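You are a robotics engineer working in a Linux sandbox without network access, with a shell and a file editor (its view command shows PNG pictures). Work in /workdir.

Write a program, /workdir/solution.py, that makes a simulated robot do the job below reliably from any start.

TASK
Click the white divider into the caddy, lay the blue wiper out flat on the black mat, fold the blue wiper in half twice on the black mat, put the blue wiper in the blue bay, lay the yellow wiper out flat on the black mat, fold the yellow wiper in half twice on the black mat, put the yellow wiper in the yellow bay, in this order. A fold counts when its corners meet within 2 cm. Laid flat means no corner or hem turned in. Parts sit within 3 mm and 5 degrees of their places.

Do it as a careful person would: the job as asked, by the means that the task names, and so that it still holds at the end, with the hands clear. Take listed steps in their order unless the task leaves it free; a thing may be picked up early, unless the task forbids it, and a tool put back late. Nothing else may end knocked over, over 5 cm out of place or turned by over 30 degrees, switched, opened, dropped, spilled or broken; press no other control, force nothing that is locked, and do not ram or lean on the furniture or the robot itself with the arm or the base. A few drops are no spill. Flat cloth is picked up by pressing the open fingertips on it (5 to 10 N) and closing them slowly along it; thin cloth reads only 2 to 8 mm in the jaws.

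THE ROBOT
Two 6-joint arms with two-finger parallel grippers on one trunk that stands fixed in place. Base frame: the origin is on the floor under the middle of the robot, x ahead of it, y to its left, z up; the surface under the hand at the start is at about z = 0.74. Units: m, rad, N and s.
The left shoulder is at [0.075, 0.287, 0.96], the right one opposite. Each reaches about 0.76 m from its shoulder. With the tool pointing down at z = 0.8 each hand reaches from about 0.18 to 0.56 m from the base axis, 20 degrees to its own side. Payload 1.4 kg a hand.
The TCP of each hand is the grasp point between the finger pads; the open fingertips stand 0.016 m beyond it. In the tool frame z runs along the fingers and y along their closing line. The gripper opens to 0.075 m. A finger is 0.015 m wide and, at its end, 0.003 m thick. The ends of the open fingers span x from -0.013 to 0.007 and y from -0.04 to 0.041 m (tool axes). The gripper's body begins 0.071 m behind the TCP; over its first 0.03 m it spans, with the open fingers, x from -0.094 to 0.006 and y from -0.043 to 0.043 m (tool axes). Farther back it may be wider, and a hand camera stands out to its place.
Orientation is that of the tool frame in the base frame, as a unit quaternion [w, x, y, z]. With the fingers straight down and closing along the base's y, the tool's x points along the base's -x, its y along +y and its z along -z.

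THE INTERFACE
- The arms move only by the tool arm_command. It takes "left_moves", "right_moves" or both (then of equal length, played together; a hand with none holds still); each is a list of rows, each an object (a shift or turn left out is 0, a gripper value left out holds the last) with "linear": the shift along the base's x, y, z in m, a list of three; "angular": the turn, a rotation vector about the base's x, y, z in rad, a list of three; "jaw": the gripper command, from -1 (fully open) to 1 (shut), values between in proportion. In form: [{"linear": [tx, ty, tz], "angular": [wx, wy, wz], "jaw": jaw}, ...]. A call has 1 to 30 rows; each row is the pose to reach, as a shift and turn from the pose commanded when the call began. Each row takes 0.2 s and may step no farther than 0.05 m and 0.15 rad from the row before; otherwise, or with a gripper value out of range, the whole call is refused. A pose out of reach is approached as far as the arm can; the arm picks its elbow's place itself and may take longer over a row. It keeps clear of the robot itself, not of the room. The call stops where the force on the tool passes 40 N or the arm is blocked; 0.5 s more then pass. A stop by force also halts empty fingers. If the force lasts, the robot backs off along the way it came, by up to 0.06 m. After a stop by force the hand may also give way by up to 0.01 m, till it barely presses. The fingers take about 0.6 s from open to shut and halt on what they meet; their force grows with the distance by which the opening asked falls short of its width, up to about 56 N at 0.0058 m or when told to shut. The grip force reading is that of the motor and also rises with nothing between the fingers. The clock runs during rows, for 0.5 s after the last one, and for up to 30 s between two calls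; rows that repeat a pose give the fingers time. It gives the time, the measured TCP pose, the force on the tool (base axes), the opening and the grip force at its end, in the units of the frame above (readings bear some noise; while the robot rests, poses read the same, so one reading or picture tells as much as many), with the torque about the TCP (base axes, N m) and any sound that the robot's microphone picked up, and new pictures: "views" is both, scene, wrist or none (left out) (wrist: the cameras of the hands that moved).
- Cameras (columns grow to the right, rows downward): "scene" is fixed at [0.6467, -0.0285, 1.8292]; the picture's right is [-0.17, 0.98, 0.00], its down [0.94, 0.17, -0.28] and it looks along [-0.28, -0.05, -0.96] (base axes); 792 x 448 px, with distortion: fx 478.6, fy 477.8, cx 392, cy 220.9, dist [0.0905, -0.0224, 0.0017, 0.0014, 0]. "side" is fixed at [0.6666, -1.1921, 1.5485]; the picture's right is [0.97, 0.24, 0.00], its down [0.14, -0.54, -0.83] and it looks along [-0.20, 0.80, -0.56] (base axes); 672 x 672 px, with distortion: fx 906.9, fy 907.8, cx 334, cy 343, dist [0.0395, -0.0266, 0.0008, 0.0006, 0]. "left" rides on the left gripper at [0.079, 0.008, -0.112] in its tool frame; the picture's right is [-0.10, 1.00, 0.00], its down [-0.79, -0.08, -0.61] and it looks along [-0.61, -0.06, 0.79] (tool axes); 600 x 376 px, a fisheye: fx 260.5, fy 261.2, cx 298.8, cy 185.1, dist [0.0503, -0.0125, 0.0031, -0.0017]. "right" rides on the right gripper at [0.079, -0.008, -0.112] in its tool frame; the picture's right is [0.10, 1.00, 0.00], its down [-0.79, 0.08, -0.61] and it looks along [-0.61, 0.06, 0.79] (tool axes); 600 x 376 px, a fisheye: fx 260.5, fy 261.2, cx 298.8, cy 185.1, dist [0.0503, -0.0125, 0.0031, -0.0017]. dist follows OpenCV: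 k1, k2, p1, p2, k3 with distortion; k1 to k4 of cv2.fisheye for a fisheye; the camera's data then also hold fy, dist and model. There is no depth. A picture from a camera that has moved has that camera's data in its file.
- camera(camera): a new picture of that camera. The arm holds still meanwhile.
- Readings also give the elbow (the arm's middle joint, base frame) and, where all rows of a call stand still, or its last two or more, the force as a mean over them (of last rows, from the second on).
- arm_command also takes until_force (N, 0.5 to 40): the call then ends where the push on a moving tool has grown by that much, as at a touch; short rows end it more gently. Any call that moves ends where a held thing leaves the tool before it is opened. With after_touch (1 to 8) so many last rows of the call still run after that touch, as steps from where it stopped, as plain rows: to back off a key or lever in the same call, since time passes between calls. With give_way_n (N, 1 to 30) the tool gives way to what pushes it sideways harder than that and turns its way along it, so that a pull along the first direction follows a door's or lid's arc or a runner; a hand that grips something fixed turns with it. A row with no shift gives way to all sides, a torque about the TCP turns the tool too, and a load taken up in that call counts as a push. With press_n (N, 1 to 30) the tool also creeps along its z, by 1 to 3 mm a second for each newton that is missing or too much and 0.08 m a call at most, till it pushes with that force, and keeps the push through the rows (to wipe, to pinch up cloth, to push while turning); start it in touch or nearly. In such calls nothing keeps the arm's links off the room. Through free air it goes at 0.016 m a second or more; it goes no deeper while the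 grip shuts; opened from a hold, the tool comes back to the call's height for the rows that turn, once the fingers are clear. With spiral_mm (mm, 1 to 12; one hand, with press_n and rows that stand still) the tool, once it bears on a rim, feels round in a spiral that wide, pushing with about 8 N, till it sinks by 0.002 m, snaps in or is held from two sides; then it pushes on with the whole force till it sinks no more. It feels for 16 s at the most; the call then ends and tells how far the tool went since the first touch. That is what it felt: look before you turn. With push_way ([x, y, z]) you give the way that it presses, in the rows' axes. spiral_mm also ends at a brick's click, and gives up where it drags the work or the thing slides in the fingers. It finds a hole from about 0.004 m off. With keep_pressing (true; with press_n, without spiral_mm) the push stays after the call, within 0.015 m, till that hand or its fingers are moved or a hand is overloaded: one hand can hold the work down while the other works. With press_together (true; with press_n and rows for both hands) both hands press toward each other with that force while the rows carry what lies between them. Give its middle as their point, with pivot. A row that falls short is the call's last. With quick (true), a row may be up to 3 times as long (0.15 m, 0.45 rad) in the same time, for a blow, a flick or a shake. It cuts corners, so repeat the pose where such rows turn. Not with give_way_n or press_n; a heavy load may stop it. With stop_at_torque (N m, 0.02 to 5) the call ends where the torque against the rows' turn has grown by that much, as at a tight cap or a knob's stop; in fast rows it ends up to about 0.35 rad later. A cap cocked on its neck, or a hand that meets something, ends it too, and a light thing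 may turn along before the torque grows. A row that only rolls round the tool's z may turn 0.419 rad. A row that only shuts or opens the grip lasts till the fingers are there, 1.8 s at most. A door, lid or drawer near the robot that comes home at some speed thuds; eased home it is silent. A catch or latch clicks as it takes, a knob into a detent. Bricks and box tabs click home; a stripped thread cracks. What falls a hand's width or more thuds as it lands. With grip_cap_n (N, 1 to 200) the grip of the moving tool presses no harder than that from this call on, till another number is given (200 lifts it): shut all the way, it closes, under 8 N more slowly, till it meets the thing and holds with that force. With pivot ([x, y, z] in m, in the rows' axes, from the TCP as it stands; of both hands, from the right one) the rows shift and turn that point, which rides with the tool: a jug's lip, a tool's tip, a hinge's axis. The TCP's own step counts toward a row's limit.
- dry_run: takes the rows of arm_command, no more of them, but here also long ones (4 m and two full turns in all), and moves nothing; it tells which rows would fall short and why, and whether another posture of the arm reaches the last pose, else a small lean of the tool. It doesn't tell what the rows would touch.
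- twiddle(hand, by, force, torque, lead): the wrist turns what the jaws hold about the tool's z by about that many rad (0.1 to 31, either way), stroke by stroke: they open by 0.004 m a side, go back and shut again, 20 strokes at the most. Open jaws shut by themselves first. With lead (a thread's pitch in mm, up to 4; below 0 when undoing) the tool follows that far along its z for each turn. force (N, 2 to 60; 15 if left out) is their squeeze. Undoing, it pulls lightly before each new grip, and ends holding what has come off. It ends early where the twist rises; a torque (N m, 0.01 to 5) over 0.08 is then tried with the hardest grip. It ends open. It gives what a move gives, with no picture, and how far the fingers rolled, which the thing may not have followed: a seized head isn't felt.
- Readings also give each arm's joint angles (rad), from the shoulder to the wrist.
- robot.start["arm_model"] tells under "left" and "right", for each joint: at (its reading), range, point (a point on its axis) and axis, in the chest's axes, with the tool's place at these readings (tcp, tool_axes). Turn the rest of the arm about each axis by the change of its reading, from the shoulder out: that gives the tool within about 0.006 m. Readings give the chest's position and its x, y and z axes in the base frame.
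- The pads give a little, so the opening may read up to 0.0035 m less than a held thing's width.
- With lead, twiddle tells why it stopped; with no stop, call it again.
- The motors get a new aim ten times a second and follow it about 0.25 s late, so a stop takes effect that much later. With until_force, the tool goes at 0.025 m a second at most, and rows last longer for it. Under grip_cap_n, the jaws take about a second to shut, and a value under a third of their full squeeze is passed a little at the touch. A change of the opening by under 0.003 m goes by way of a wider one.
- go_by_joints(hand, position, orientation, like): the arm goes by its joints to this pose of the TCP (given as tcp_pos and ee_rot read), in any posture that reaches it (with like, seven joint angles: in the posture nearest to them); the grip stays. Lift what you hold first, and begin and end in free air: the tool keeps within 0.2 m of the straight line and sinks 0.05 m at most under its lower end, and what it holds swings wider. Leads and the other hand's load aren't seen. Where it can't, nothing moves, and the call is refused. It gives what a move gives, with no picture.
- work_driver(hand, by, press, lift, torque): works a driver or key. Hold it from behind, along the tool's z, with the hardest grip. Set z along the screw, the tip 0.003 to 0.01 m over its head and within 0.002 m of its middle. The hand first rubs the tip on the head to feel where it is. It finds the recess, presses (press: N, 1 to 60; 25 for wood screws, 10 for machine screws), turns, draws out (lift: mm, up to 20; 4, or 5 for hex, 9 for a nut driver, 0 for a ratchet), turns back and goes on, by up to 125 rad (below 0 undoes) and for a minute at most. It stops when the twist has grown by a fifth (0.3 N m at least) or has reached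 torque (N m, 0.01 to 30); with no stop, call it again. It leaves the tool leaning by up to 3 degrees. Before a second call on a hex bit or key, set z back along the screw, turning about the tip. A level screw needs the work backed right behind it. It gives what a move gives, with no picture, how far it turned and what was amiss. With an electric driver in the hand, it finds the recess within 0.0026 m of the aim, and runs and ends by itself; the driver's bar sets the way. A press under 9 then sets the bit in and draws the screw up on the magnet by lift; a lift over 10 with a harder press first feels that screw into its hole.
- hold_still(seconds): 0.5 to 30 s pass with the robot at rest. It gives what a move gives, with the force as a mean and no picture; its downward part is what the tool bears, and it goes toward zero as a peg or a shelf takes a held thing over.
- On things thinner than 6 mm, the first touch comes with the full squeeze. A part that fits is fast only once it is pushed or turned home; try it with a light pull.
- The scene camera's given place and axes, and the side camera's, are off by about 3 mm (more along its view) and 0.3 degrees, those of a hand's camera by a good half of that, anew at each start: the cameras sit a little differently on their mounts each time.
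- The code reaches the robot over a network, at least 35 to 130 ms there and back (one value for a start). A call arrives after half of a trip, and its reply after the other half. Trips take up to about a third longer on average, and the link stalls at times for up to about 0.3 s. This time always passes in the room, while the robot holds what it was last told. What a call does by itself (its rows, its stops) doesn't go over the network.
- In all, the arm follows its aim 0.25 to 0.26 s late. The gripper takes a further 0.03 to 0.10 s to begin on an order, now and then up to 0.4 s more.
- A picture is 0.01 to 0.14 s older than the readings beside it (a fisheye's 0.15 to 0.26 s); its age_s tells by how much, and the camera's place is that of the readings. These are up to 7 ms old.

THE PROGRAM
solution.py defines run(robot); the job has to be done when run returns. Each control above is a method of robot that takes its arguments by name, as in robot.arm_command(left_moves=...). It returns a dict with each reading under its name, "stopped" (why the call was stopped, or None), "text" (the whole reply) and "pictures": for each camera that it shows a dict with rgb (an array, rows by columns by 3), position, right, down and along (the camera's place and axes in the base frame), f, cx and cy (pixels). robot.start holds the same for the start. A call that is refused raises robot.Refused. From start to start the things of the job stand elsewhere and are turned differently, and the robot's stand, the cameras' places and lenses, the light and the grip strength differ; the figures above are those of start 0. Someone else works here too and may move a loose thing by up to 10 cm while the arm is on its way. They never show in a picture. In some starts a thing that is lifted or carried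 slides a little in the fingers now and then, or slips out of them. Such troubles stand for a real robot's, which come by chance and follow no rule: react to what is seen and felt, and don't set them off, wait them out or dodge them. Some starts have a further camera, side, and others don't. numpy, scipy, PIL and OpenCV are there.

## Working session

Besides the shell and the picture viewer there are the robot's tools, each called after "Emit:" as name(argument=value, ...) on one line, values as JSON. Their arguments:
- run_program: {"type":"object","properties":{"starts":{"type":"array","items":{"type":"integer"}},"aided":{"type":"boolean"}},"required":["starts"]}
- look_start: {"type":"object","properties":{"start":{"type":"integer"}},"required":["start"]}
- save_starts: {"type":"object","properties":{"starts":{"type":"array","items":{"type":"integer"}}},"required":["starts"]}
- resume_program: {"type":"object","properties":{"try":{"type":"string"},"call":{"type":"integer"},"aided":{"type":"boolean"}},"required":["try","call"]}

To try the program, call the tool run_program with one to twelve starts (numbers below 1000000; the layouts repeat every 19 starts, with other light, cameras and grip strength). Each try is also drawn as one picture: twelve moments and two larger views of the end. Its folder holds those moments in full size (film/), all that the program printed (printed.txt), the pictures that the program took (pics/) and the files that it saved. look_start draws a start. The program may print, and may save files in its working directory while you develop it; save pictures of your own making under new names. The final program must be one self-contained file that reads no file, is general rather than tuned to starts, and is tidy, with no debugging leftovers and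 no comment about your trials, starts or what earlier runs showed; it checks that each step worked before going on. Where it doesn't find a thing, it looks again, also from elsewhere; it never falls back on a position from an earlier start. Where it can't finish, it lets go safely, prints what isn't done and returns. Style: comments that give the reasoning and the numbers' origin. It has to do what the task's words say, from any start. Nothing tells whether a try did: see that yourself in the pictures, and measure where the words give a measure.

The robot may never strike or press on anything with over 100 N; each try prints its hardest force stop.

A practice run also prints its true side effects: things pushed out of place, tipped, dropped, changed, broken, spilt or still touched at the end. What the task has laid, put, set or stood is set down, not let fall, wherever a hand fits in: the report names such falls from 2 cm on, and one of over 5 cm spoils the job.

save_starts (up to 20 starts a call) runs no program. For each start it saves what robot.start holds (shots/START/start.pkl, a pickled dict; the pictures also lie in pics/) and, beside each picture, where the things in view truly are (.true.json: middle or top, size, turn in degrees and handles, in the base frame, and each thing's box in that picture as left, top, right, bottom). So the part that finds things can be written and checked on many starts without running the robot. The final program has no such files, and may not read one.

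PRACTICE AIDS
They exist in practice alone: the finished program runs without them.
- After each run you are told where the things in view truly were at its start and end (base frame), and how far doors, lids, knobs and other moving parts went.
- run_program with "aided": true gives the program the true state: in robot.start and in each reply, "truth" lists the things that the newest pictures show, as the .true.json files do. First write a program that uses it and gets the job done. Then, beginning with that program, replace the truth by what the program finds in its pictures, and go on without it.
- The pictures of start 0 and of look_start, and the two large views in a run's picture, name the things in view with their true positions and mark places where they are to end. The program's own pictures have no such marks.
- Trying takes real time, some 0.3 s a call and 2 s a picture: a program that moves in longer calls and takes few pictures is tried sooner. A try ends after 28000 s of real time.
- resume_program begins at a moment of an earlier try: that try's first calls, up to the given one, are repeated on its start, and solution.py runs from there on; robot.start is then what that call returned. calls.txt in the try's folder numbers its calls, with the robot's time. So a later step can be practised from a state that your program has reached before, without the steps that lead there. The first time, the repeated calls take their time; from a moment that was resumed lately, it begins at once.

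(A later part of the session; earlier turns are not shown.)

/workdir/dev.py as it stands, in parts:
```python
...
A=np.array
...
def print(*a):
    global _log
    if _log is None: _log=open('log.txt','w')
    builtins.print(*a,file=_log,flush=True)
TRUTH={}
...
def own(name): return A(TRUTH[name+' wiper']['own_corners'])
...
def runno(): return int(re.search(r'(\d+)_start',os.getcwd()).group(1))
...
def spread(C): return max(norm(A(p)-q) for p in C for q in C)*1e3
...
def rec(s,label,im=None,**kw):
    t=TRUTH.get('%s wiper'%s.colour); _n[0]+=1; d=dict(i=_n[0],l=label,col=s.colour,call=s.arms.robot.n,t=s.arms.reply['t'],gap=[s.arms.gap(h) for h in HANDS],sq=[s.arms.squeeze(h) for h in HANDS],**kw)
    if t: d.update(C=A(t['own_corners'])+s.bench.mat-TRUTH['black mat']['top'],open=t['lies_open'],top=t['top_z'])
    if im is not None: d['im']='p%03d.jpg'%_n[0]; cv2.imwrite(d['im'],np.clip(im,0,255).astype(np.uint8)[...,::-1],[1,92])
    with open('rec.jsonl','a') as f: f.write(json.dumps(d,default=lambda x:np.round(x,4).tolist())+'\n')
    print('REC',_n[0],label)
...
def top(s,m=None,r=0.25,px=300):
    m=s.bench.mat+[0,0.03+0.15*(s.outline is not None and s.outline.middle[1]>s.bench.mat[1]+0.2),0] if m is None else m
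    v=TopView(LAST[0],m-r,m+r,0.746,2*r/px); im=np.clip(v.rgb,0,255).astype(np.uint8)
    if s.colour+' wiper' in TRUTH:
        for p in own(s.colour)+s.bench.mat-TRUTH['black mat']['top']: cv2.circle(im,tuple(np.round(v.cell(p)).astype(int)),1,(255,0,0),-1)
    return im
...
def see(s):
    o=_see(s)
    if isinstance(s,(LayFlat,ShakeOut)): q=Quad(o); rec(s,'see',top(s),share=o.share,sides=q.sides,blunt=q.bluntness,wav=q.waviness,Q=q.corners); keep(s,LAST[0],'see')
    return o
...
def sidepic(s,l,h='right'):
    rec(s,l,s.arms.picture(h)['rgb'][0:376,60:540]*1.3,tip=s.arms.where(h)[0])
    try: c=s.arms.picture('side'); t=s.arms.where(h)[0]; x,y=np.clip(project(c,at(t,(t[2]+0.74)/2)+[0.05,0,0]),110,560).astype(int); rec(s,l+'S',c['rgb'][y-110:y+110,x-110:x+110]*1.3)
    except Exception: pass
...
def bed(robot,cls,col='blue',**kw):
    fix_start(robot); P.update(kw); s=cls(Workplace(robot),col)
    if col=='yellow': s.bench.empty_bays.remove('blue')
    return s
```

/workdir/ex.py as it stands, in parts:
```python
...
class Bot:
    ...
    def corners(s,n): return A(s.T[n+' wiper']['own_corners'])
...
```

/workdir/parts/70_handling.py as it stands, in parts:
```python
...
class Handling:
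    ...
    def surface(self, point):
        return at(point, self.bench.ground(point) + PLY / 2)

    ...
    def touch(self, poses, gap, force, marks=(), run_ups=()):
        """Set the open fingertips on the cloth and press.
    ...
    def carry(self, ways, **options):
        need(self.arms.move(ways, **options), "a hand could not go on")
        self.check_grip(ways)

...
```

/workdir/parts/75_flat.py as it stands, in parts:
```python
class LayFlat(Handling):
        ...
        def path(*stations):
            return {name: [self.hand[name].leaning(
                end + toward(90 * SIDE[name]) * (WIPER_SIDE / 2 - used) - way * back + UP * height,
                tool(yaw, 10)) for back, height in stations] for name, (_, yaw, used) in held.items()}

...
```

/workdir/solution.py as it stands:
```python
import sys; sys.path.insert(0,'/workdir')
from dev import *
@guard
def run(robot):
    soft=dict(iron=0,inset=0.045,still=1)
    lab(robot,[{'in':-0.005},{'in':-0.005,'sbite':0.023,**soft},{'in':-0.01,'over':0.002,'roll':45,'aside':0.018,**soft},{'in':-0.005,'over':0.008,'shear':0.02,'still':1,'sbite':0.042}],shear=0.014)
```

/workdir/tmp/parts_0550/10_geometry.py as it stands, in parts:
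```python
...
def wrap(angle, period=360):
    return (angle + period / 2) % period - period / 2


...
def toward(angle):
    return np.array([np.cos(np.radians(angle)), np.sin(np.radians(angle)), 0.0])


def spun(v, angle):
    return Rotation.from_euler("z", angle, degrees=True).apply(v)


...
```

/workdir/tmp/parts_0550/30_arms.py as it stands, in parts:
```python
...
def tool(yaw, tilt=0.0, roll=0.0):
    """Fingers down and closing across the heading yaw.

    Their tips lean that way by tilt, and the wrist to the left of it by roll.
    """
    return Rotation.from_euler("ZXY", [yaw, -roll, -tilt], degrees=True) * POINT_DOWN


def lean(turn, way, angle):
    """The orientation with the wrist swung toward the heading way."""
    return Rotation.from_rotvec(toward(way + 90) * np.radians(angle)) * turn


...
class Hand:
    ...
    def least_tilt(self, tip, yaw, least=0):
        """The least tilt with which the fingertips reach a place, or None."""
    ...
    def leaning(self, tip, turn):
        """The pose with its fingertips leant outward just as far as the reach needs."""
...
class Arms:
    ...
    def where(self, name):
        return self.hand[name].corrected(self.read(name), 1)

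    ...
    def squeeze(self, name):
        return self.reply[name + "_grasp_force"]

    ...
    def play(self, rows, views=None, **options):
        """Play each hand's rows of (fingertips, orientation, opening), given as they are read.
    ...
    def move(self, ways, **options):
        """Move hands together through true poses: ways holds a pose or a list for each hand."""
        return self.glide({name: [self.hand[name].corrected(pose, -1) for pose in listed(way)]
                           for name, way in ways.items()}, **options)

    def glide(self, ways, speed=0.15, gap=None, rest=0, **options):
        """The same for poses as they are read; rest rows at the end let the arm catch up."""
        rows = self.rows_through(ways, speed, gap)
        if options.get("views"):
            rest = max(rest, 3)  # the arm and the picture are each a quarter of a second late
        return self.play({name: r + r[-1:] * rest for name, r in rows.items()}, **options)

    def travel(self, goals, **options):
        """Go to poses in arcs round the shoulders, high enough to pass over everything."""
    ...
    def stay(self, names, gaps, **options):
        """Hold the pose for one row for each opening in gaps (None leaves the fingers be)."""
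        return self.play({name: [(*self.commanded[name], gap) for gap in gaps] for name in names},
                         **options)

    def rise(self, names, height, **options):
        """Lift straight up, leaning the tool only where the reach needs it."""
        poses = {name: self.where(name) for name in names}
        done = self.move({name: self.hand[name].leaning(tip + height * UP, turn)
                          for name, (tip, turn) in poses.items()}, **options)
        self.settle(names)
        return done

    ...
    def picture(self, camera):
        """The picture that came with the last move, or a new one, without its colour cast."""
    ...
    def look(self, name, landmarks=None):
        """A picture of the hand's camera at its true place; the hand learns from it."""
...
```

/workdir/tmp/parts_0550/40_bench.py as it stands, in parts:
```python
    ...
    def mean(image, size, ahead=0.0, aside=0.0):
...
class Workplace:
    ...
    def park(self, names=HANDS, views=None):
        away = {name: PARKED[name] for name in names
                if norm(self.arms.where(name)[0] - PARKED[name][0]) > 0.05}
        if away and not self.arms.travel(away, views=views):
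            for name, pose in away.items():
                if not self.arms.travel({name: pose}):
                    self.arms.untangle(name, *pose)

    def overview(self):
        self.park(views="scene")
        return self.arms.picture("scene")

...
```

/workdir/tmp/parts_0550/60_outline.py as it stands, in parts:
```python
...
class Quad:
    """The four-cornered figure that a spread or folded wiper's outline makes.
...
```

```bash
cd /workdir; for d in $(ls -d runs/* | awk -F_ '!s[$1]++'); do if [ -f $d/solution.py ] && grep -q -i "stow\|\.bay" $d/solution.py; then echo -n "$d($(wc -l < $d/solution.py)) "; fi; done; echo; for d in $(ls -d runs/* | awk -F_ '!s[$1]++'); do if [ -f $d/solution.py ] && grep -q -i "stow\|\.bay" $d/solution.py && grep -q -i "pinch" $d/solution.py; then echo -n "$d "; fi; done; grep -n "class Stow" -A4 tmp/80_*.py tmp/parts_*/8*.py | grep '"""' | cut -c1-190
```

```text
runs/151_start63(7) runs/152_start42(7) runs/210_start104(4) runs/211_start104(4) runs/212_start2(4) runs/213_start104(4) runs/214_start2(4) runs/215_start104(4) runs/216_start2(4) runs/217_start112(4) runs/218_start104(5) runs/219_start104(7) runs/222_start104(7) runs/240_start136(6) runs/242_start148(7) runs/260_start150(6) runs/261_start150(6) 
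tmp/parts_0040/85_stow.py-26-    """Tow the folded wiper by its second crease over the caddy's wall: so it cannot fall open."""
tmp/parts_0300/85_stow.py-16-    """Tow the folded wiper by its second crease over the caddy's wall: so it cannot fall open."""
tmp/parts_0330/85_stow.py-16-    """Tow the folded wiper by its second crease over the caddy's wall: so it cannot fall open."""
tmp/parts_0420/85_stow.py-16-    """Tow the folded wiper by its second crease over the caddy's wall: so it cannot fall open."""
tmp/parts_0515/85_stow.py-16-    """Tow the folded wiper by its second crease over the caddy's wall: so it cannot fall open."""
tmp/parts_0550/85_stow.py-16-    """Tow the folded wiper by its second crease over the caddy's wall: so it cannot fall open."""
```

```bash
cd /workdir; cat > tmp/cp.py <<'EOF'
import sys; sys.path.insert(0,'/workdir')
from dev import *
def rel(s,l):
    s.arms.picture('scene'); C=own(s.colour); o=np.argsort(-C[:,2]) if l=='start' else s.o; s.o=o
    builtins.print(l,'gap %.1f sq %.0f'%(s.arms.gap('right')*1e3,s.arms.squeeze('right')),((C[o]-C[o[3]])[:3]*1e3).round().astype(int).tolist(),'z4 %d'%(C[o[3],2]*1e3-743),'= %d'%spread(C),'top %d'%(TRUTH[s.colour+' wiper']['top_z']*1e3-743))
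def central(robot,G=0.07,F=12,yaw=0,g=0.0,cap=None,off=(0,0),col='blue'):
    s=bed(robot,Stow,col); a=s.arms; h=s.hand['right']; q=Quad(s.see()); rel(s,'start'); rec(s,'start',top(s,q.middle,0.12))
    s.bay=s.bench.bay(col); off=A([*off,0]); spot=s.surface(q.middle+spun(off,q.angle))+0.008*UP
    turn=wrap(s.bench.caddy_angle-q.angle,90); y0=q.angle+yaw; y1=y0+turn; goal=at(s.bay+spun(off,q.angle+turn),LABEL_Z+0.004)
    tilt=max(h.least_tilt(spot,y0),h.least_tilt(goal,y1),h.least_tilt(goal+0.07*UP,y1)); builtins.print('tilt',tilt,'turn',round(turn),spot,goal)
    s.touch({'right':(spot,tool(y0,tilt))},G,F); rel(s,'pressed')
    kw={'grip_cap_n':cap} if cap else {}
    a.stay(['right'],[*np.linspace(G,g,7)[1:],g,g],press_n=F,**kw); rel(s,'pinched'); sidepic(s,'pinched')
    a.rise(['right'],0.075,speed=0.06,rest=2); rel(s,'lifted'); sidepic(s,'lifted')
    s.bench.empty_bays.remove(col)
    a.move({'right':(goal+0.075*UP,tool(y1,tilt))},speed=0.1,views='wrist'); a.look('right'); rel(s,'over'); sidepic(s,'over')
    a.move({'right':(goal,tool(y1,tilt))},speed=0.05,rest=2); rel(s,'down')
    a.stay(['right'],[0.02,0.035,0.05,0.065,0.075,0.075],grip_cap_n=200); a.rise(['right'],0.06); rel(s,'free'); sidepic(s,'free')
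    s.work.overview(); rec(s,'end',top(s,s.bay,0.12))
EOF
cat > solution.py <<'EOF'
import sys; sys.path[:0]=['/workdir','/workdir/tmp']
from cp import *
@guard
def run(robot):
    central(robot,**[dict(),dict(yaw=-90,g=0.012)][runno()%2])
EOF
```

```text
(no output)
```

Emit:
resume_program(try="265_start178", call=65, aided=true)

```text
start 178: the program ran to its end; ended at 265 s after 27 calls; force stops 0; side effects: none; picture: runs/266_start178/film.png
truly, at the start (base frame, m): white divider middle [0.396, -0.275, 0.771], turned 0.0 degrees; blue wiper middle [0.325, 0.29, 0.763], its own corners [[0.246, 0.356, 0.741], [0.298, 0.286, 0.741], [0.316, 0.213, 0.741], [0.419, 0.348, 0.744]], 26% lying open; black mat top [0.47, -0.04, 0.743], turned -90.0 degrees; blue bay top [0.356, -0.41, 0.744], turned -90.0 degrees; yellow wiper middle [0.635, 0.287, 0.757], its own corners [[0.626, 0.358, 0.741], [0.681, 0.268, 0.741], [0.664, 0.173, 0.745], [0.512, 0.341, 0.741]], 35% lying open; yellow bay top [0.544, -0.41, 0.744], turned -90.0 degrees; wiper caddy middle [0.45, -0.41, 0.758], turned -90.0 degrees
truly, at the end (base frame, m): white divider middle [0.45, -0.41, 0.775], turned -90.0 degrees; blue wiper middle [0.352, -0.415, 0.757], its own corners [[0.371, -0.336, 0.745], [0.414, -0.36, 0.745], [0.418, -0.379, 0.745], [0.412, -0.381, 0.745]], 19% lying open; black mat top [0.47, -0.04, 0.743], turned -90.0 degrees; blue bay top [0.356, -0.41, 0.744], turned -90.0 degrees; yellow wiper middle [0.635, 0.287, 0.757], its own corners [[0.626, 0.358, 0.741], [0.681, 0.268, 0.741], [0.664, 0.173, 0.745], [0.512, 0.341, 0.741]], 35% lying open; yellow bay top [0.544, -0.41, 0.744], turned -90.0 degrees; wiper caddy middle [0.45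, -0.41, 0.758], turned -90.0 degrees
start gap 24.2 sq 0 [[7, -2, 10], [0, 7, 8], [-1, 1, 1]] z4 1 = 12 top 21
tilt 4.0 turn 1 [0.4197 0.048  0.7522] [ 0.3515 -0.4106  0.751 ]
pressed gap 70.4 sq 0 [[7, -2, 10], [0, 7, 8], [-1, 1, 1]] z4 1 = 12 top 22
pinched gap 8.9 sq 58 [[-9, -9, 9], [-13, -1, 9], [-10, -6, 2]] z4 1 = 15 top 30
lifted gap 3.5 sq 58 [[12, -28, 31], [13, -31, 19], [8, -35, 10]] z4 1 = 43 top 92
over gap 3.5 sq 58 [[41, -38, 46], [45, -45, 33], [39, -55, 22]] z4 2 = 72 top 112
down gap 3.5 sq 58 [[38, -29, 5], [48, -45, 1], [42, -47, 0]] z4 2 = 65 top 43
free gap 75.1 sq 0 [[43, -24, 0], [47, -43, 0], [41, -45, 0]] z4 2 = 63 top 43
```

Emit:
resume_program(try="265_start178", call=65, aided=true)

```text
start 178: the program ran to its end; ended at 220 s after 3 calls; force stops 0; side effects: none; picture: runs/267_start178/film.png
truly, at the start (base frame, m): white divider middle [0.396, -0.275, 0.771], turned 0.0 degrees; blue wiper middle [0.325, 0.29, 0.763], its own corners [[0.246, 0.356, 0.741], [0.298, 0.286, 0.741], [0.316, 0.213, 0.741], [0.419, 0.348, 0.744]], 26% lying open; black mat top [0.47, -0.04, 0.743], turned -90.0 degrees; blue bay top [0.356, -0.41, 0.744], turned -90.0 degrees; yellow wiper middle [0.635, 0.287, 0.757], its own corners [[0.626, 0.358, 0.741], [0.681, 0.268, 0.741], [0.664, 0.173, 0.745], [0.512, 0.341, 0.741]], 35% lying open; yellow bay top [0.544, -0.41, 0.744], turned -90.0 degrees; wiper caddy middle [0.45, -0.41, 0.758], turned -90.0 degrees
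truly, at the end (base frame, m): white divider middle [0.45, -0.41, 0.775], turned -90.0 degrees; blue wiper middle [0.429, 0.046, 0.748], its own corners [[0.495, 0.11, 0.744], [0.502, 0.108, 0.754], [0.495, 0.117, 0.752], [0.494, 0.111, 0.745]], 27% lying open; black mat top [0.47, -0.04, 0.743], turned -90.0 degrees; blue bay top [0.356, -0.41, 0.744], turned -90.0 degrees; yellow wiper middle [0.635, 0.287, 0.757], its own corners [[0.626, 0.358, 0.741], [0.681, 0.268, 0.741], [0.664, 0.173, 0.745], [0.512, 0.341, 0.741]], 35% lying open; yellow bay top [0.544, -0.41, 0.744], turned -90.0 degrees; wiper caddy middle [0.45, -0.41, 0.758], turned -90.0 degrees
start gap 24.2 sq 0 [[7, -2, 10], [0, 7, 8], [-1, 1, 1]] z4 1 = 12 top 21
EXC
```

```bash
cd /workdir; python3 an.py runs 266 . 260; tail -5 runs/267*/log.txt
```

```text
06:45:09
    ~~~~~~~^^^^^^^^^^^^^^^^^^^^^^^^^^^^^^^^^^^^^^^^^^^^^^^^^^^
  File "/workdir/tmp/cp.py", line 10, in central
    tilt=max(h.least_tilt(spot,y0),h.least_tilt(goal,y1),h.least_tilt(goal+0.07*UP,y1)); builtins.print('tilt',tilt,'turn',round(turn),spot,goal)
TypeError: '>' not supported between instances of 'float' and 'NoneType'
```

View /workdir/tmp/a.png

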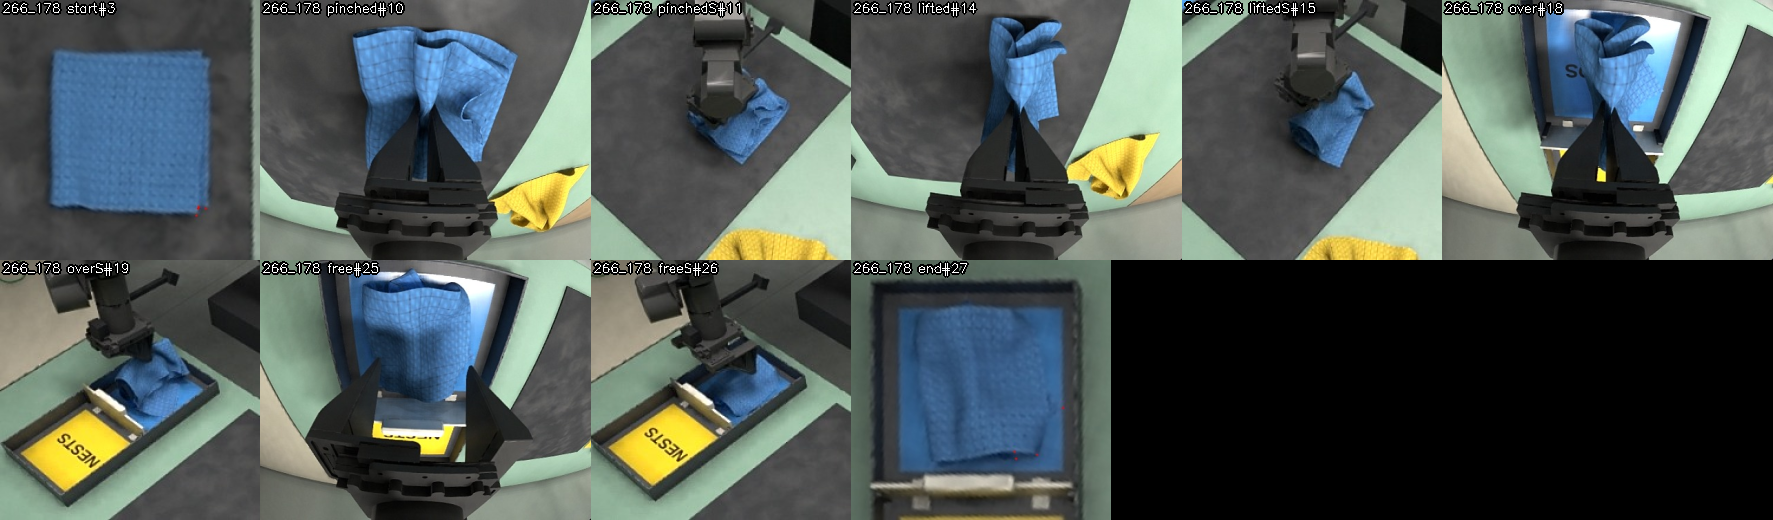

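```bash
cd /workdir; python3 an.py stows 265; python3 an.py show 265 178b,180b,172b,177b,180y,179y 'scoop|wall|stow' 190
```

```text
06:45:19
change of P1,P2,P3 rel P4 in y: by line-up | scoop (P4 abs) | wall | in | released ; gap, pin travel
0 172b  -1  -1  -1 | -5  -1   0 |-17   0   0 | -3 -10  -4 |  1   0   0 ; P4 11 gap 7.7 hand 24 end -30  -6   0 =34
0 174y  -5   0   0 | -4   1   0 |-12   1   1 |-10  -1 -18 |  1   1   0 ; P4 8 gap 5.9 hand 23 end -34 -14   0 =69
0 176b   0   0   0 | -7   0   0 | -7   1   0 | -4   0  -6 |  0   0   0 ; P4 6 gap 8.5 hand 20 end -31  -6   0 =34
0 177y  -1  -2  -1 | -4   0   1 | -4   0   0 | -5  -4  -3 |  0   1   1 ; P4 3 gap 3.6 hand 22 end -18   1   0 =21
0 180b   1   0   0 | -9  -1   0 | -6   2   1 | -3  -4  -4 |  1   0   0 ; P4 13 gap 1.8 hand 21 end -27  -6   0 =28
0 183y   0  -2  -1 | -2  -1   1 | -4  -1  -2 | -6  -5  -4 |  0   0  -1 ; P4 3 gap 2.8 hand 22 end -18  -1  -4 =19
1 173b  -3  -1   0 |  0   0   0 | -1  -1  -1 |-10   0   0 |  4   3   1 ; P4 1 gap 0.1 hand 18 end -12   3   3 =15
1 175y  -1   0   0 | -8   0  -1 | -6   0   1 | -1   1  -8 |  3   1   0 ; P4 1 gap 1.7 hand 18 end -15  -3   0 =29
1 177b   0   0  -1 | -5   0   0 |-10  -2  -1 |  0  -6  -3 |  0   0   0 ; P4 -2 gap 4.9 hand 15 end -25  -1  -5 =44
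1 178y   1   5   2 | -2  -1   0 |-14  -3  -2 | -6   1  -4 |  0  -1   0 ; P4 5 gap 5.6 hand 16 end -26  -7   1 =33
1 180y  -6  -1   0 | -3   0   0 | -2  -2  -1 |-11  -5  -2 |  0   0   0 ; P4 1 gap 4.8 hand 16 end -29 -15   0 =31
1 181b   0   0   0 | -4  -1   1 |  0   0   0 | -1   0   0 | -4  -1  -1 ; P4 -1 gap 0.0 hand 16 end -14  -4   5 =23
2 172y  -3   0   0 | -1   0   0 |-19  -3   0 | -9  -6  -6 |  0   0   1 ; P4 6 gap 3.0 hand 23 end -20   1   3 =28
2 174b  -5  -2  -1 | -1   0   1 | -5   2   0 | -7  -1  -1 |  0   0   0 ; P4 2 gap 3.0 hand 24 end -22   3   5 =30
2 178b  -5  -2  -1 | -3  -2   0 |  1   1   0 | -6  -6  -3 |  1   1   1 ; P4 5 gap 3.1 hand 24 end -14  -1  -2 =17
2 179y  -4   0   0 | -2   0   0 |-15  -2  -1 | -6  -3  -3 |  0   0   0 ; P4 1 gap 2.6 hand 22 end -19   0   1 =23
2 181y  -1   1   1 |  0   0   0 | -3  -1   0 |-18 -14 -10 |  0   0   0 ; P4 -4 gap 6.6 hand 22 end -22 -18  -1 =27
2 182b   1   5   1 | -1   0   0 |  0   1   0 |  0   0   0 |  0   1   1 ; P4 1 gap 0.0 hand 20 end -13  30  -5 =44
3 173y  -2   1  -1 |  0   2   2 |-33  -2  -1 |-16 -11  -8 |  4   0   0 ; P4 -3 gap 6.9 hand 32 end -48 -17  -1 =57
3 175b  -2  -2  -1 |  0   0   0 |-18 -18  -2 | -4  -6  -3 |  1   0   0 ; P4 2 gap 6.7 hand 29 end -38 -20  -2 =40
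3 176y  -2   0   0 |  1   2   1 | -4   1   2 |-12  -6  -4 |  2   0   0 ; P4 2 gap 10.5 hand 33 end -15  -7   2 =18
3 179b  -3  -2   0 |  2   2   0 | -4  -4  -2 | -9 -13  -4 |  0   1   1 ; P4 -1 gap 6.1 hand 30 end -18   2  -9 =26
3 183b  -5  -3  -2 | -2   0   0 | -8  -7  -5 |-14 -12 -12 |  2   1   0 ; P4 1 gap 3.0 hand 31 end -19  -9 -21 =24
06:45:20
```

View /workdir/tmp/a.png

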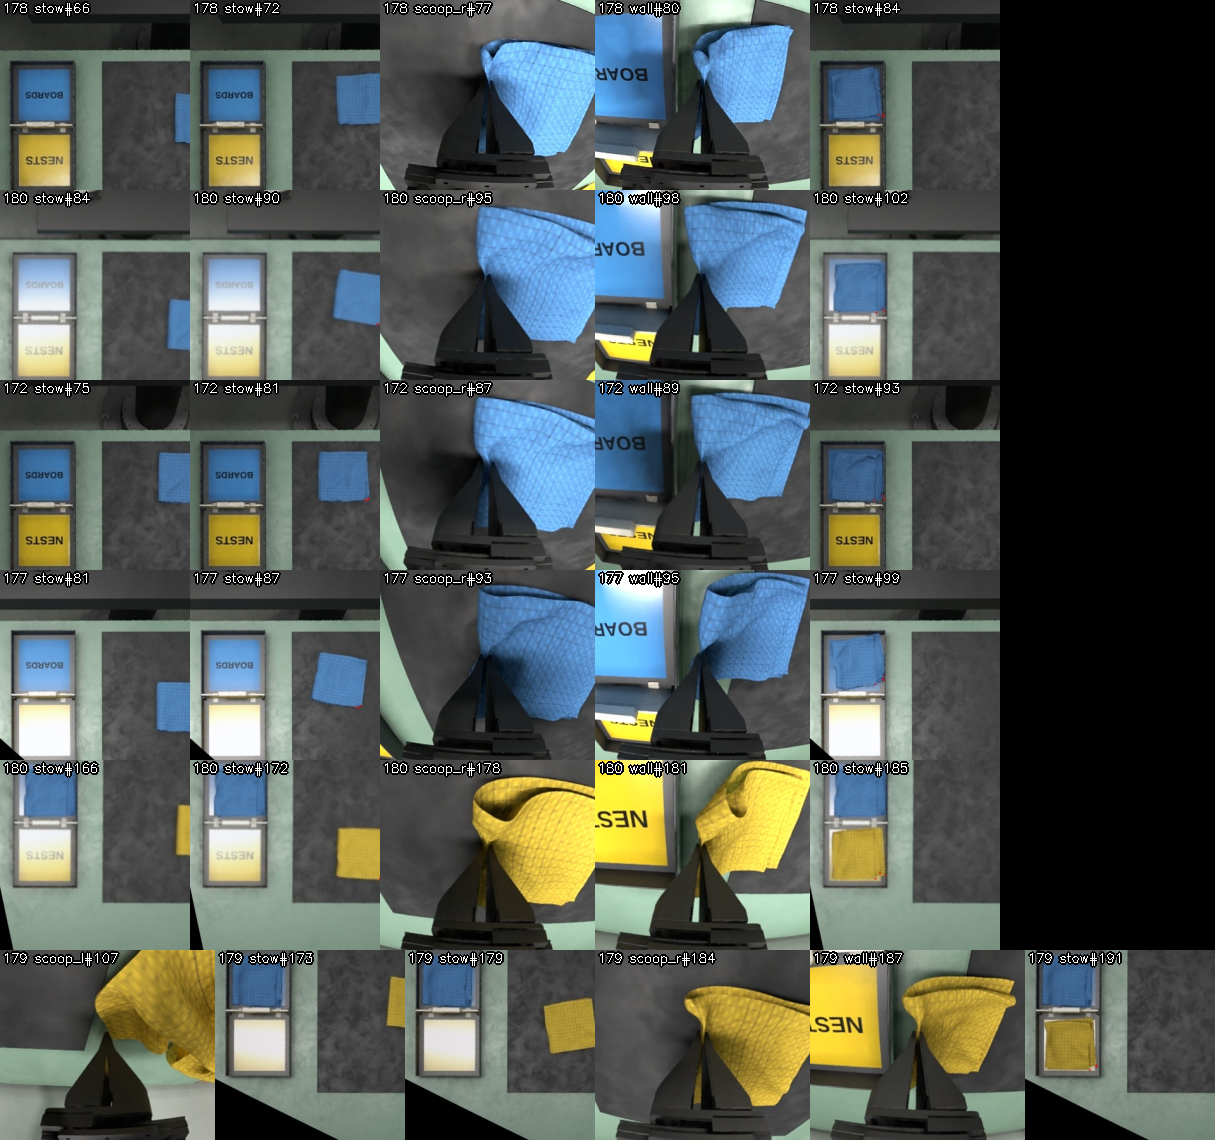

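```bash
cd /workdir; cat >> tmp/cp.py <<'EOF'
def sandwich(robot,roll=58,g=0.035,depth=0.02,pin=True,aside=0.01,col='blue',adv=1.0,endroll=30,F=2):
    s=bed(robot,Stow,col); a=s.arms; h=s.hand['right']; q=Quad(s.see()); rel(s,'start'); rec(s,'start',top(s,q.middle,0.12))
    s.bay=s.bench.bay(col); s.way=wrap(s.bench.caddy_angle,180)-90; c=-90+wrap(q.angle+90,90); out=toward(c); way=toward(s.way)
    edge=at(q.corners[np.argsort(q.corners@out)[2:]].mean(0)+aside*toward(c+90),MAT_Z)
    n=-out*np.cos(np.radians(roll))+UP*np.sin(np.radians(roll)); turn=lean(tool(c+90,0),c,roll)
    if pin: s.touch({'left':s.hand['left'].leaning(edge-0.075*out+0.008*UP,lean(tool(c+90-20,10),c+180,15))},0.005,5)
    s.outline=None
    s.touch({'right':(edge+0.015*out+n*g/2+0.003*UP,turn)},g,F); rel(s,'touched'); sidepic(s,'touched')
    tip,turn=a.commanded['right']
    a.glide({'right':(tip-(0.015+depth)*out,turn)},speed=0.03,press_n=F,rest=1); rel(s,'under'); sidepic(s,'under'); builtins.print((a.where('right')[0]-n*g/2-edge)*1e3)
    tip,turn=a.commanded['right']
    a.play({'right':[(tip-n*(g-x)/2-out*adv*(g-x)*np.cos(np.radians(roll)),turn,x) for x in (*np.linspace(g,0,7)[1:],0,0)]}); rel(s,'shut'); sidepic(s,'shut'); held=a.where('right')[0]; builtins.print((held-edge)*1e3)
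    if pin: a.rise(['left'],0.07); s.work.park(['left'])
    bite=(edge-held)@out; bay=s.bay+aside*toward(s.way+90); gate=bay-0.15*way; reach=norm(gate-held)/3
    K=A([held,held+reach*out,gate-reach*way,gate])
    poses=[(at(A([(1-t)**3,3*t*(1-t)**2,3*t*t*(1-t),t**3])@K,MAT_Z+0.03),mix(c,s.way,min(1.3*t,1))+90,mix(roll,endroll,min(2*t,1))) for t in np.linspace(0,1,8)]
    poses+=[(at(bay+x*way,CADDY_FLOOR_Z+z),s.way+90,endroll) for x,z in ((-0.11,0.06),(-0.03,0.06),(0.03,0.045),(0.085-bite,0.025))]
    poses=[h.leaning(p,lean(tool(y,0),y-90,r)) for p,y,r in poses]
    s.bench.empty_bays.remove(col)
    s.carry({'right':poses[:9]},speed=0.06,views='wrist'); a.look('right'); rel(s,'wall'); sidepic(s,'wall')
    s.carry({'right':poses[9:]},speed=0.06,rest=2); rel(s,'in'); sidepic(s,'in')
    a.stay(['right'],[0.008,0.016,0.016]); tip,turn=a.commanded['right']; a.glide({'right':(tip-turn.apply([0,0,0.06]),turn)},speed=0.05); rel(s,'free')
    s.work.overview(); rec(s,'end',top(s,s.bay,0.12))
EOF
cat > solution.py <<'EOF'
import sys; sys.path[:0]=['/workdir','/workdir/tmp']
from cp import *
@guard
def run(robot):
    sandwich(robot,**[dict(),dict(pin=False)][runno()%2])
EOF
```

```text
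(no output)
```

Emit:
resume_program(try="265_start178", call=65, aided=true)

```text
start 178: the program ran to its end; ended at 271 s after 35 calls; force stops 0; side effects: none; picture: runs/268_start178/film.png
truly, at the start (base frame, m): white divider middle [0.396, -0.275, 0.771], turned 0.0 degrees; blue wiper middle [0.325, 0.29, 0.763], its own corners [[0.246, 0.356, 0.741], [0.298, 0.286, 0.741], [0.316, 0.213, 0.741], [0.419, 0.348, 0.744]], 26% lying open; black mat top [0.47, -0.04, 0.743], turned -90.0 degrees; blue bay top [0.356, -0.41, 0.744], turned -90.0 degrees; yellow wiper middle [0.635, 0.287, 0.757], its own corners [[0.626, 0.358, 0.741], [0.681, 0.268, 0.741], [0.664, 0.173, 0.745], [0.512, 0.341, 0.741]], 35% lying open; yellow bay top [0.544, -0.41, 0.744], turned -90.0 degrees; wiper caddy middle [0.45, -0.41, 0.758], turned -90.0 degrees
truly, at the end (base frame, m): white divider middle [0.45, -0.41, 0.775], turned -90.0 degrees; blue wiper middle [0.366, -0.41, 0.748], its own corners [[0.426, -0.334, 0.745], [0.439, -0.356, 0.753], [0.429, -0.336, 0.756], [0.425, -0.335, 0.749]], 27% lying open; black mat top [0.47, -0.04, 0.743], turned -90.0 degrees; blue bay top [0.356, -0.41, 0.744], turned -90.0 degrees; yellow wiper middle [0.635, 0.287, 0.757], its own corners [[0.626, 0.358, 0.741], [0.681, 0.268, 0.741], [0.664, 0.173, 0.745], [0.512, 0.341, 0.741]], 35% lying open; yellow bay top [0.544, -0.41, 0.744], turned -90.0 degrees; wiper caddy middle [0.45, -0.41, 0.758], turned -90.0 degrees
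start gap 24.2 sq 0 [[7, -2, 10], [0, 7, 8], [-1, 1, 1]] z4 1 = 12 top 21
touched gap 34.7 sq 0 [[7, -2, 10], [0, 7, 8], [-1, 1, 1]] z4 1 = 12 top 21
under gap 35.1 sq 0 [[5, -3, 10], [0, 7, 8], [-1, 1, 1]] z4 1 = 11 top 28
[-0.4265 20.3222  2.5319]
shut gap 8.4 sq 58 [[5, -3, 9], [0, 7, 8], [-1, 1, 1]] z4 1 = 11 top 25
[ 1.5781 38.6092  5.3714]
wall gap 3.1 sq 58 [[10, -16, 8], [1, 2, 9], [-2, 1, 1]] z4 1 = 21 top 84
in gap 3.1 sq 58 [[13, -21, 8], [3, -2, 11], [-1, -1, 4]] z4 2 = 25 top 46
free gap 15.5 sq 0 [[13, -22, 8], [3, -2, 11], [-1, -1, 4]] z4 2 = 26 top 23
```

```bash
cd /workdir; python3 an.py runs 268 . 260; grep -v "^REC\|look" runs/268*/log.txt | cut -c1-170 | tail -30
```

```text
06:48:49
#4 andwich/touch/travel/glide t225(+11.7) | l [0.4232, 0.0549, 0.8348] F[-0.27, 0.18, -0.01] gap 5.9 g0
TEST still 0.0 0.0
#5 sandwich/touch/glide t227(+2.0) | l [0.4295, 0.0558, 0.7719] F[1.5, -0.9, 0.9] gap 5.9 g0
#6 sandwich/touch/stay t229(+1.8) | l [0.4292, 0.0557, 0.762] F[-1.12, 0.71, 3.67] gap 5.8 g0
#7 andwich/touch/travel/glide t234(+5.2) | r [0.425, -0.0449, 0.8403] F[-1.57, -0.06, 0.57] gap 35.1 g0
#8 sandwich/touch/glide t236(+2.0) | r [0.4211, -0.0481, 0.7781] F[-2.0, 0.7, 1.4] gap 35.1 g0
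#9 sandwich/touch/stay t238(+1.8) | r [0.4205, -0.0471, 0.77] F[-2.52, -0.77, 3.07] gap 34.7 g0
#13 sandwich/glide t241(+2.7) | r [0.4212, -0.0131, 0.77] F[-0.4, 0.4, 0.8] gap 35.1 g0
#17 sandwich t243(+2.4) | r [0.4233, -0.0043, 0.7578] F[-2.04, -4.5, 5.63] gap 8.4 g58
#21 sandwich/rise/glide t245(+1.4) | l [0.4293, 0.0525, 0.8269] F[2.6, -0.3, -2.3] gap 5.0 g0
#22 sandwich/park/travel/glide t249(+4.7) | l [0.1127, 0.5641, 0.9512] F[-0.43, 0.97, -0.72] gap 5.0 g0
#23 sandwich/carry/glide t256(+6.6) | r [0.3518, -0.2556, 0.7894] F[-2.7, 1.2, 0.7] gap 3.1 g58
#24 sandwich/carry/glide t258(+2.4) | r [0.3516, -0.3039, 0.82] F[-0.01, 0.04, -1.32] gap 3.1 g58
#28 sandwich/carry/glide t263(+4.4) | r [0.3585, -0.4557, 0.7847] F[-1.29, 1.84, 0.57] gap 3.1 g58
#32 sandwich/stay t264(+1.8) | r [0.3593, -0.4576, 0.7828] F[-0.85, 1.01, 0.43] gap 15.5 g0
#33 sandwich/glide t266(+1.9) | r [0.3599, -0.489, 0.8335] F[-3.2, 2.8, 1.2] gap 15.5 g0
#35 overview/park/travel/glide t270(+4.1) | r [0.1142, -0.559, 0.9446] F[0.13, -1.76, 0.43] gap 15.5 g0
```

View /workdir/tmp/a.png

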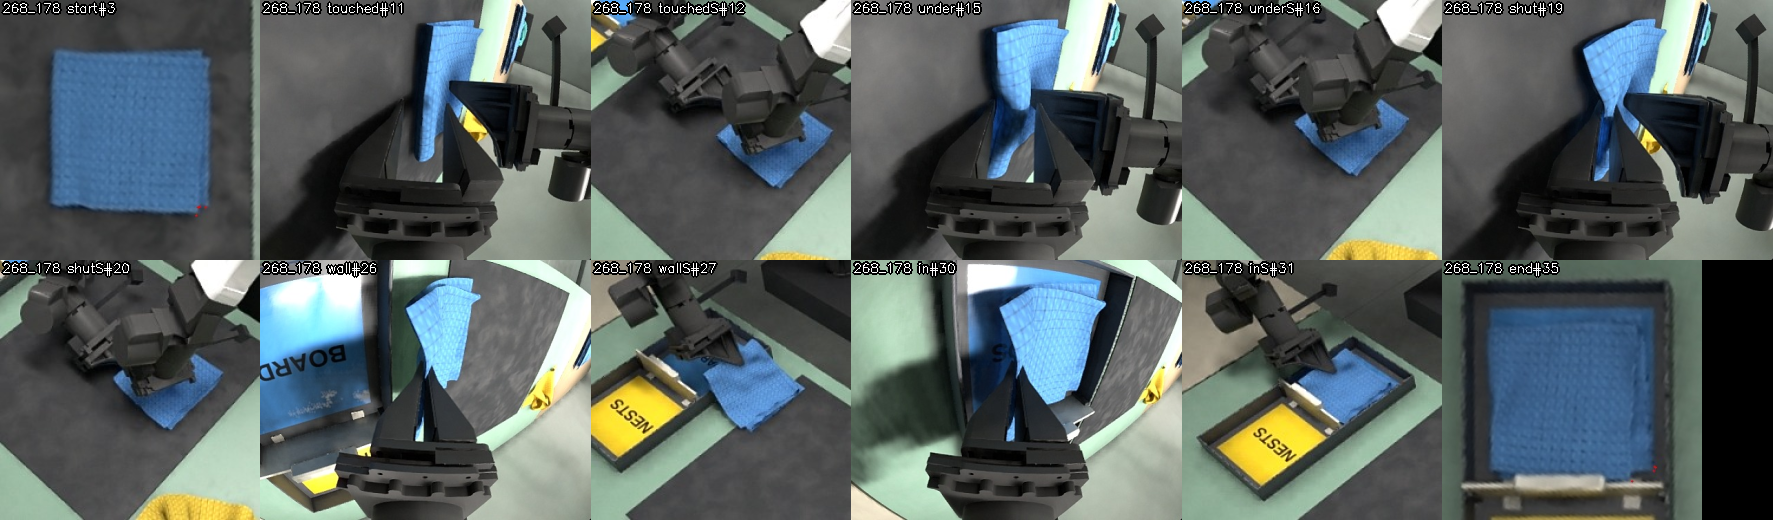

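```bash
cd /workdir; cat >> tmp/cp.py <<'EOF'
def tunnel(robot,roll=58,g=0.045,depth=0.025,aside=0.0,col='blue',endroll=30,F=2,G=(0.075,0.055),back=0.028,lift=False,ltilt=32):
    s=bed(robot,Stow,col); a=s.arms; h=s.hand['right']; q=Quad(s.see()); rel(s,'start'); rec(s,'start',top(s,q.middle,0.12))
    s.bay=s.bench.bay(col); s.way=wrap(s.bench.caddy_angle,180)-90; c=-90+wrap(q.angle+90,90); out=toward(c); way=toward(s.way)
    edge=at(q.corners[np.argsort(q.corners@out)[2:]].mean(0)+aside*toward(c+90),MAT_Z)
    n=-out*np.cos(np.radians(roll))+UP*np.sin(np.radians(roll)); turn=lean(tool(c+90,0),c,roll)
    s.touch({'left':s.hand['left'].leaning(edge-back*out+0.008*UP,tool(c,ltilt))},G[0],7)
    a.stay(['left'],[*np.linspace(*G,4)[1:],G[1]],press_n=7); rel(s,'arched')
    s.outline=None
    start=edge+0.03*out+n*g/2+0.003*UP
    a.travel({'right':(start+0.05*out+0.05*UP,turn)},gap=g,views='wrist'); a.look('right')
    a.move({'right':[(start+0.02*UP,turn),(start+0.006*UP,turn)]},speed=0.06); a.stay(['right'],[None]*6,press_n=F); sidepic(s,'touched')
    tip,turn=a.commanded['right']
    a.glide({'right':(tip-(0.03+depth)*out,turn)},speed=0.03,press_n=F,rest=1); rel(s,'under'); sidepic(s,'under'); builtins.print((a.where('right')[0]-n*g/2-edge)*1e3)
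    a.stay(['left'],[*np.linspace(*G[::-1],4)[1:],G[0]],press_n=7); rel(s,'flattened')
    tip,turn=a.commanded['right']
    a.play({'right':[(tip-n*(g-x)/2,turn,x) for x in (*np.linspace(g,0,7)[1:],0,0)]}); rel(s,'shut'); sidepic(s,'shut'); held=a.where('right')[0]; builtins.print((held-edge)*1e3)
    tip,turn=a.commanded['left']; a.glide({'left':(tip-turn.apply([0,0,0.08]),turn)}); s.work.park(['left'])
    bite=(edge-held)@out; bay=s.bay+aside*toward(s.way+90); gate=bay-0.15*way; reach=norm(gate-held)/3
    K=A([held,held+reach*out,gate-reach*way,gate])
    poses=[(at(A([(1-t)**3,3*t*(1-t)**2,3*t*t*(1-t),t**3])@K,MAT_Z+0.03),mix(c,s.way,min(1.3*t,1))+90,roll) for t in np.linspace(0,1,8)]
    poses[-1]=(poses[-1][0]+0.03*UP,*poses[-1][1:]); poses[-2]=(poses[-2][0]+0.02*UP,*poses[-2][1:])
    poses+=[(at(bay+x*way,CADDY_FLOOR_Z+z),s.way+90,r) for x,z,r in ((-0.11,0.07,roll),(-0.03,0.07,roll),(0.03,0.045,endroll),(0.085-bite,0.025,endroll))]
    poses=[h.leaning(p,lean(tool(y,0),y-90,r)) for p,y,r in poses]
    s.bench.empty_bays.remove(col)
    s.carry({'right':poses[:9]},speed=0.06,views='wrist'); a.look('right'); rel(s,'wall'); sidepic(s,'wall')
    s.carry({'right':poses[9:]},speed=0.06,rest=2); rel(s,'in'); sidepic(s,'in')
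    a.stay(['right'],[0.008,0.016,0.016]); tip,turn=a.commanded['right']; a.glide({'right':(tip-turn.apply([0,0,0.06]),turn)},speed=0.05); rel(s,'free')
    s.work.overview(); rec(s,'end',top(s,s.bay,0.12))
EOF
cat > solution.py <<'EOF'
import sys; sys.path[:0]=['/workdir','/workdir/tmp']
from cp import *
@guard
def run(robot):
    tunnel(robot)
EOF
```

```text
(no output)
```

Emit:
resume_program(try="265_start178", call=65, aided=true)

```text
start 178: the program ran to its end; ended at 275 s after 38 calls; force stops 0; side effects: none; picture: runs/269_start178/film.png
truly, at the start (base frame, m): white divider middle [0.396, -0.275, 0.771], turned 0.0 degrees; blue wiper middle [0.325, 0.29, 0.763], its own corners [[0.246, 0.356, 0.741], [0.298, 0.286, 0.741], [0.316, 0.213, 0.741], [0.419, 0.348, 0.744]], 26% lying open; black mat top [0.47, -0.04, 0.743], turned -90.0 degrees; blue bay top [0.356, -0.41, 0.744], turned -90.0 degrees; yellow wiper middle [0.635, 0.287, 0.757], its own corners [[0.626, 0.358, 0.741], [0.681, 0.268, 0.741], [0.664, 0.173, 0.745], [0.512, 0.341, 0.741]], 35% lying open; yellow bay top [0.544, -0.41, 0.744], turned -90.0 degrees; wiper caddy middle [0.45, -0.41, 0.758], turned -90.0 degrees
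truly, at the end (base frame, m): white divider middle [0.45, -0.41, 0.775], turned -90.0 degrees; blue wiper middle [0.362, -0.413, 0.749], its own corners [[0.43, -0.348, 0.745], [0.429, -0.349, 0.756], [0.427, -0.342, 0.754], [0.428, -0.346, 0.746]], 25% lying open; black mat top [0.47, -0.04, 0.743], turned -90.0 degrees; blue bay top [0.356, -0.41, 0.744], turned -90.0 degrees; yellow wiper middle [0.635, 0.287, 0.757], its own corners [[0.626, 0.358, 0.741], [0.681, 0.268, 0.741], [0.664, 0.173, 0.745], [0.512, 0.341, 0.741]], 35% lying open; yellow bay top [0.544, -0.41, 0.744], turned -90.0 degrees; wiper caddy middle [0.45, -0.41, 0.758], turned -90.0 degrees
start gap 24.2 sq 0 [[7, -2, 10], [0, 7, 8], [-1, 1, 1]] z4 1 = 12 top 21
arched gap 24.2 sq 0 [[7, -3, 8], [0, 8, 8], [-2, 1, 1]] z4 1 = 13 top 26
under gap 44.7 sq 0 [[7, -2, 9], [0, 8, 7], [-1, 2, 1]] z4 1 = 12 top 29
[ 0.4222 18.4213  6.6243]
flattened gap 45.2 sq 0 [[6, -2, 9], [-1, 8, 7], [-2, 1, 1]] z4 1 = 12 top 24
shut gap 3.1 sq 58 [[6, -2, 9], [-1, 8, 7], [-2, 1, 1]] z4 1 = 12 top 19
[ 3.0179 27.5931 10.2711]
wall gap 3.1 sq 58 [[4, 0, 8], [0, 9, 5], [-1, 2, 1]] z4 1 = 10 top 79
in gap 3.1 sq 58 [[-1, -1, 10], [-3, 6, 9], [-2, 1, 1]] z4 2 = 11 top 43
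free gap 15.5 sq 0 [[-1, -1, 11], [-3, 6, 9], [-2, 2, 1]] z4 2 = 11 top 28
```

```bash
cd /workdir; python3 an.py runs 269 . 260
```

```text
06:52:33
```

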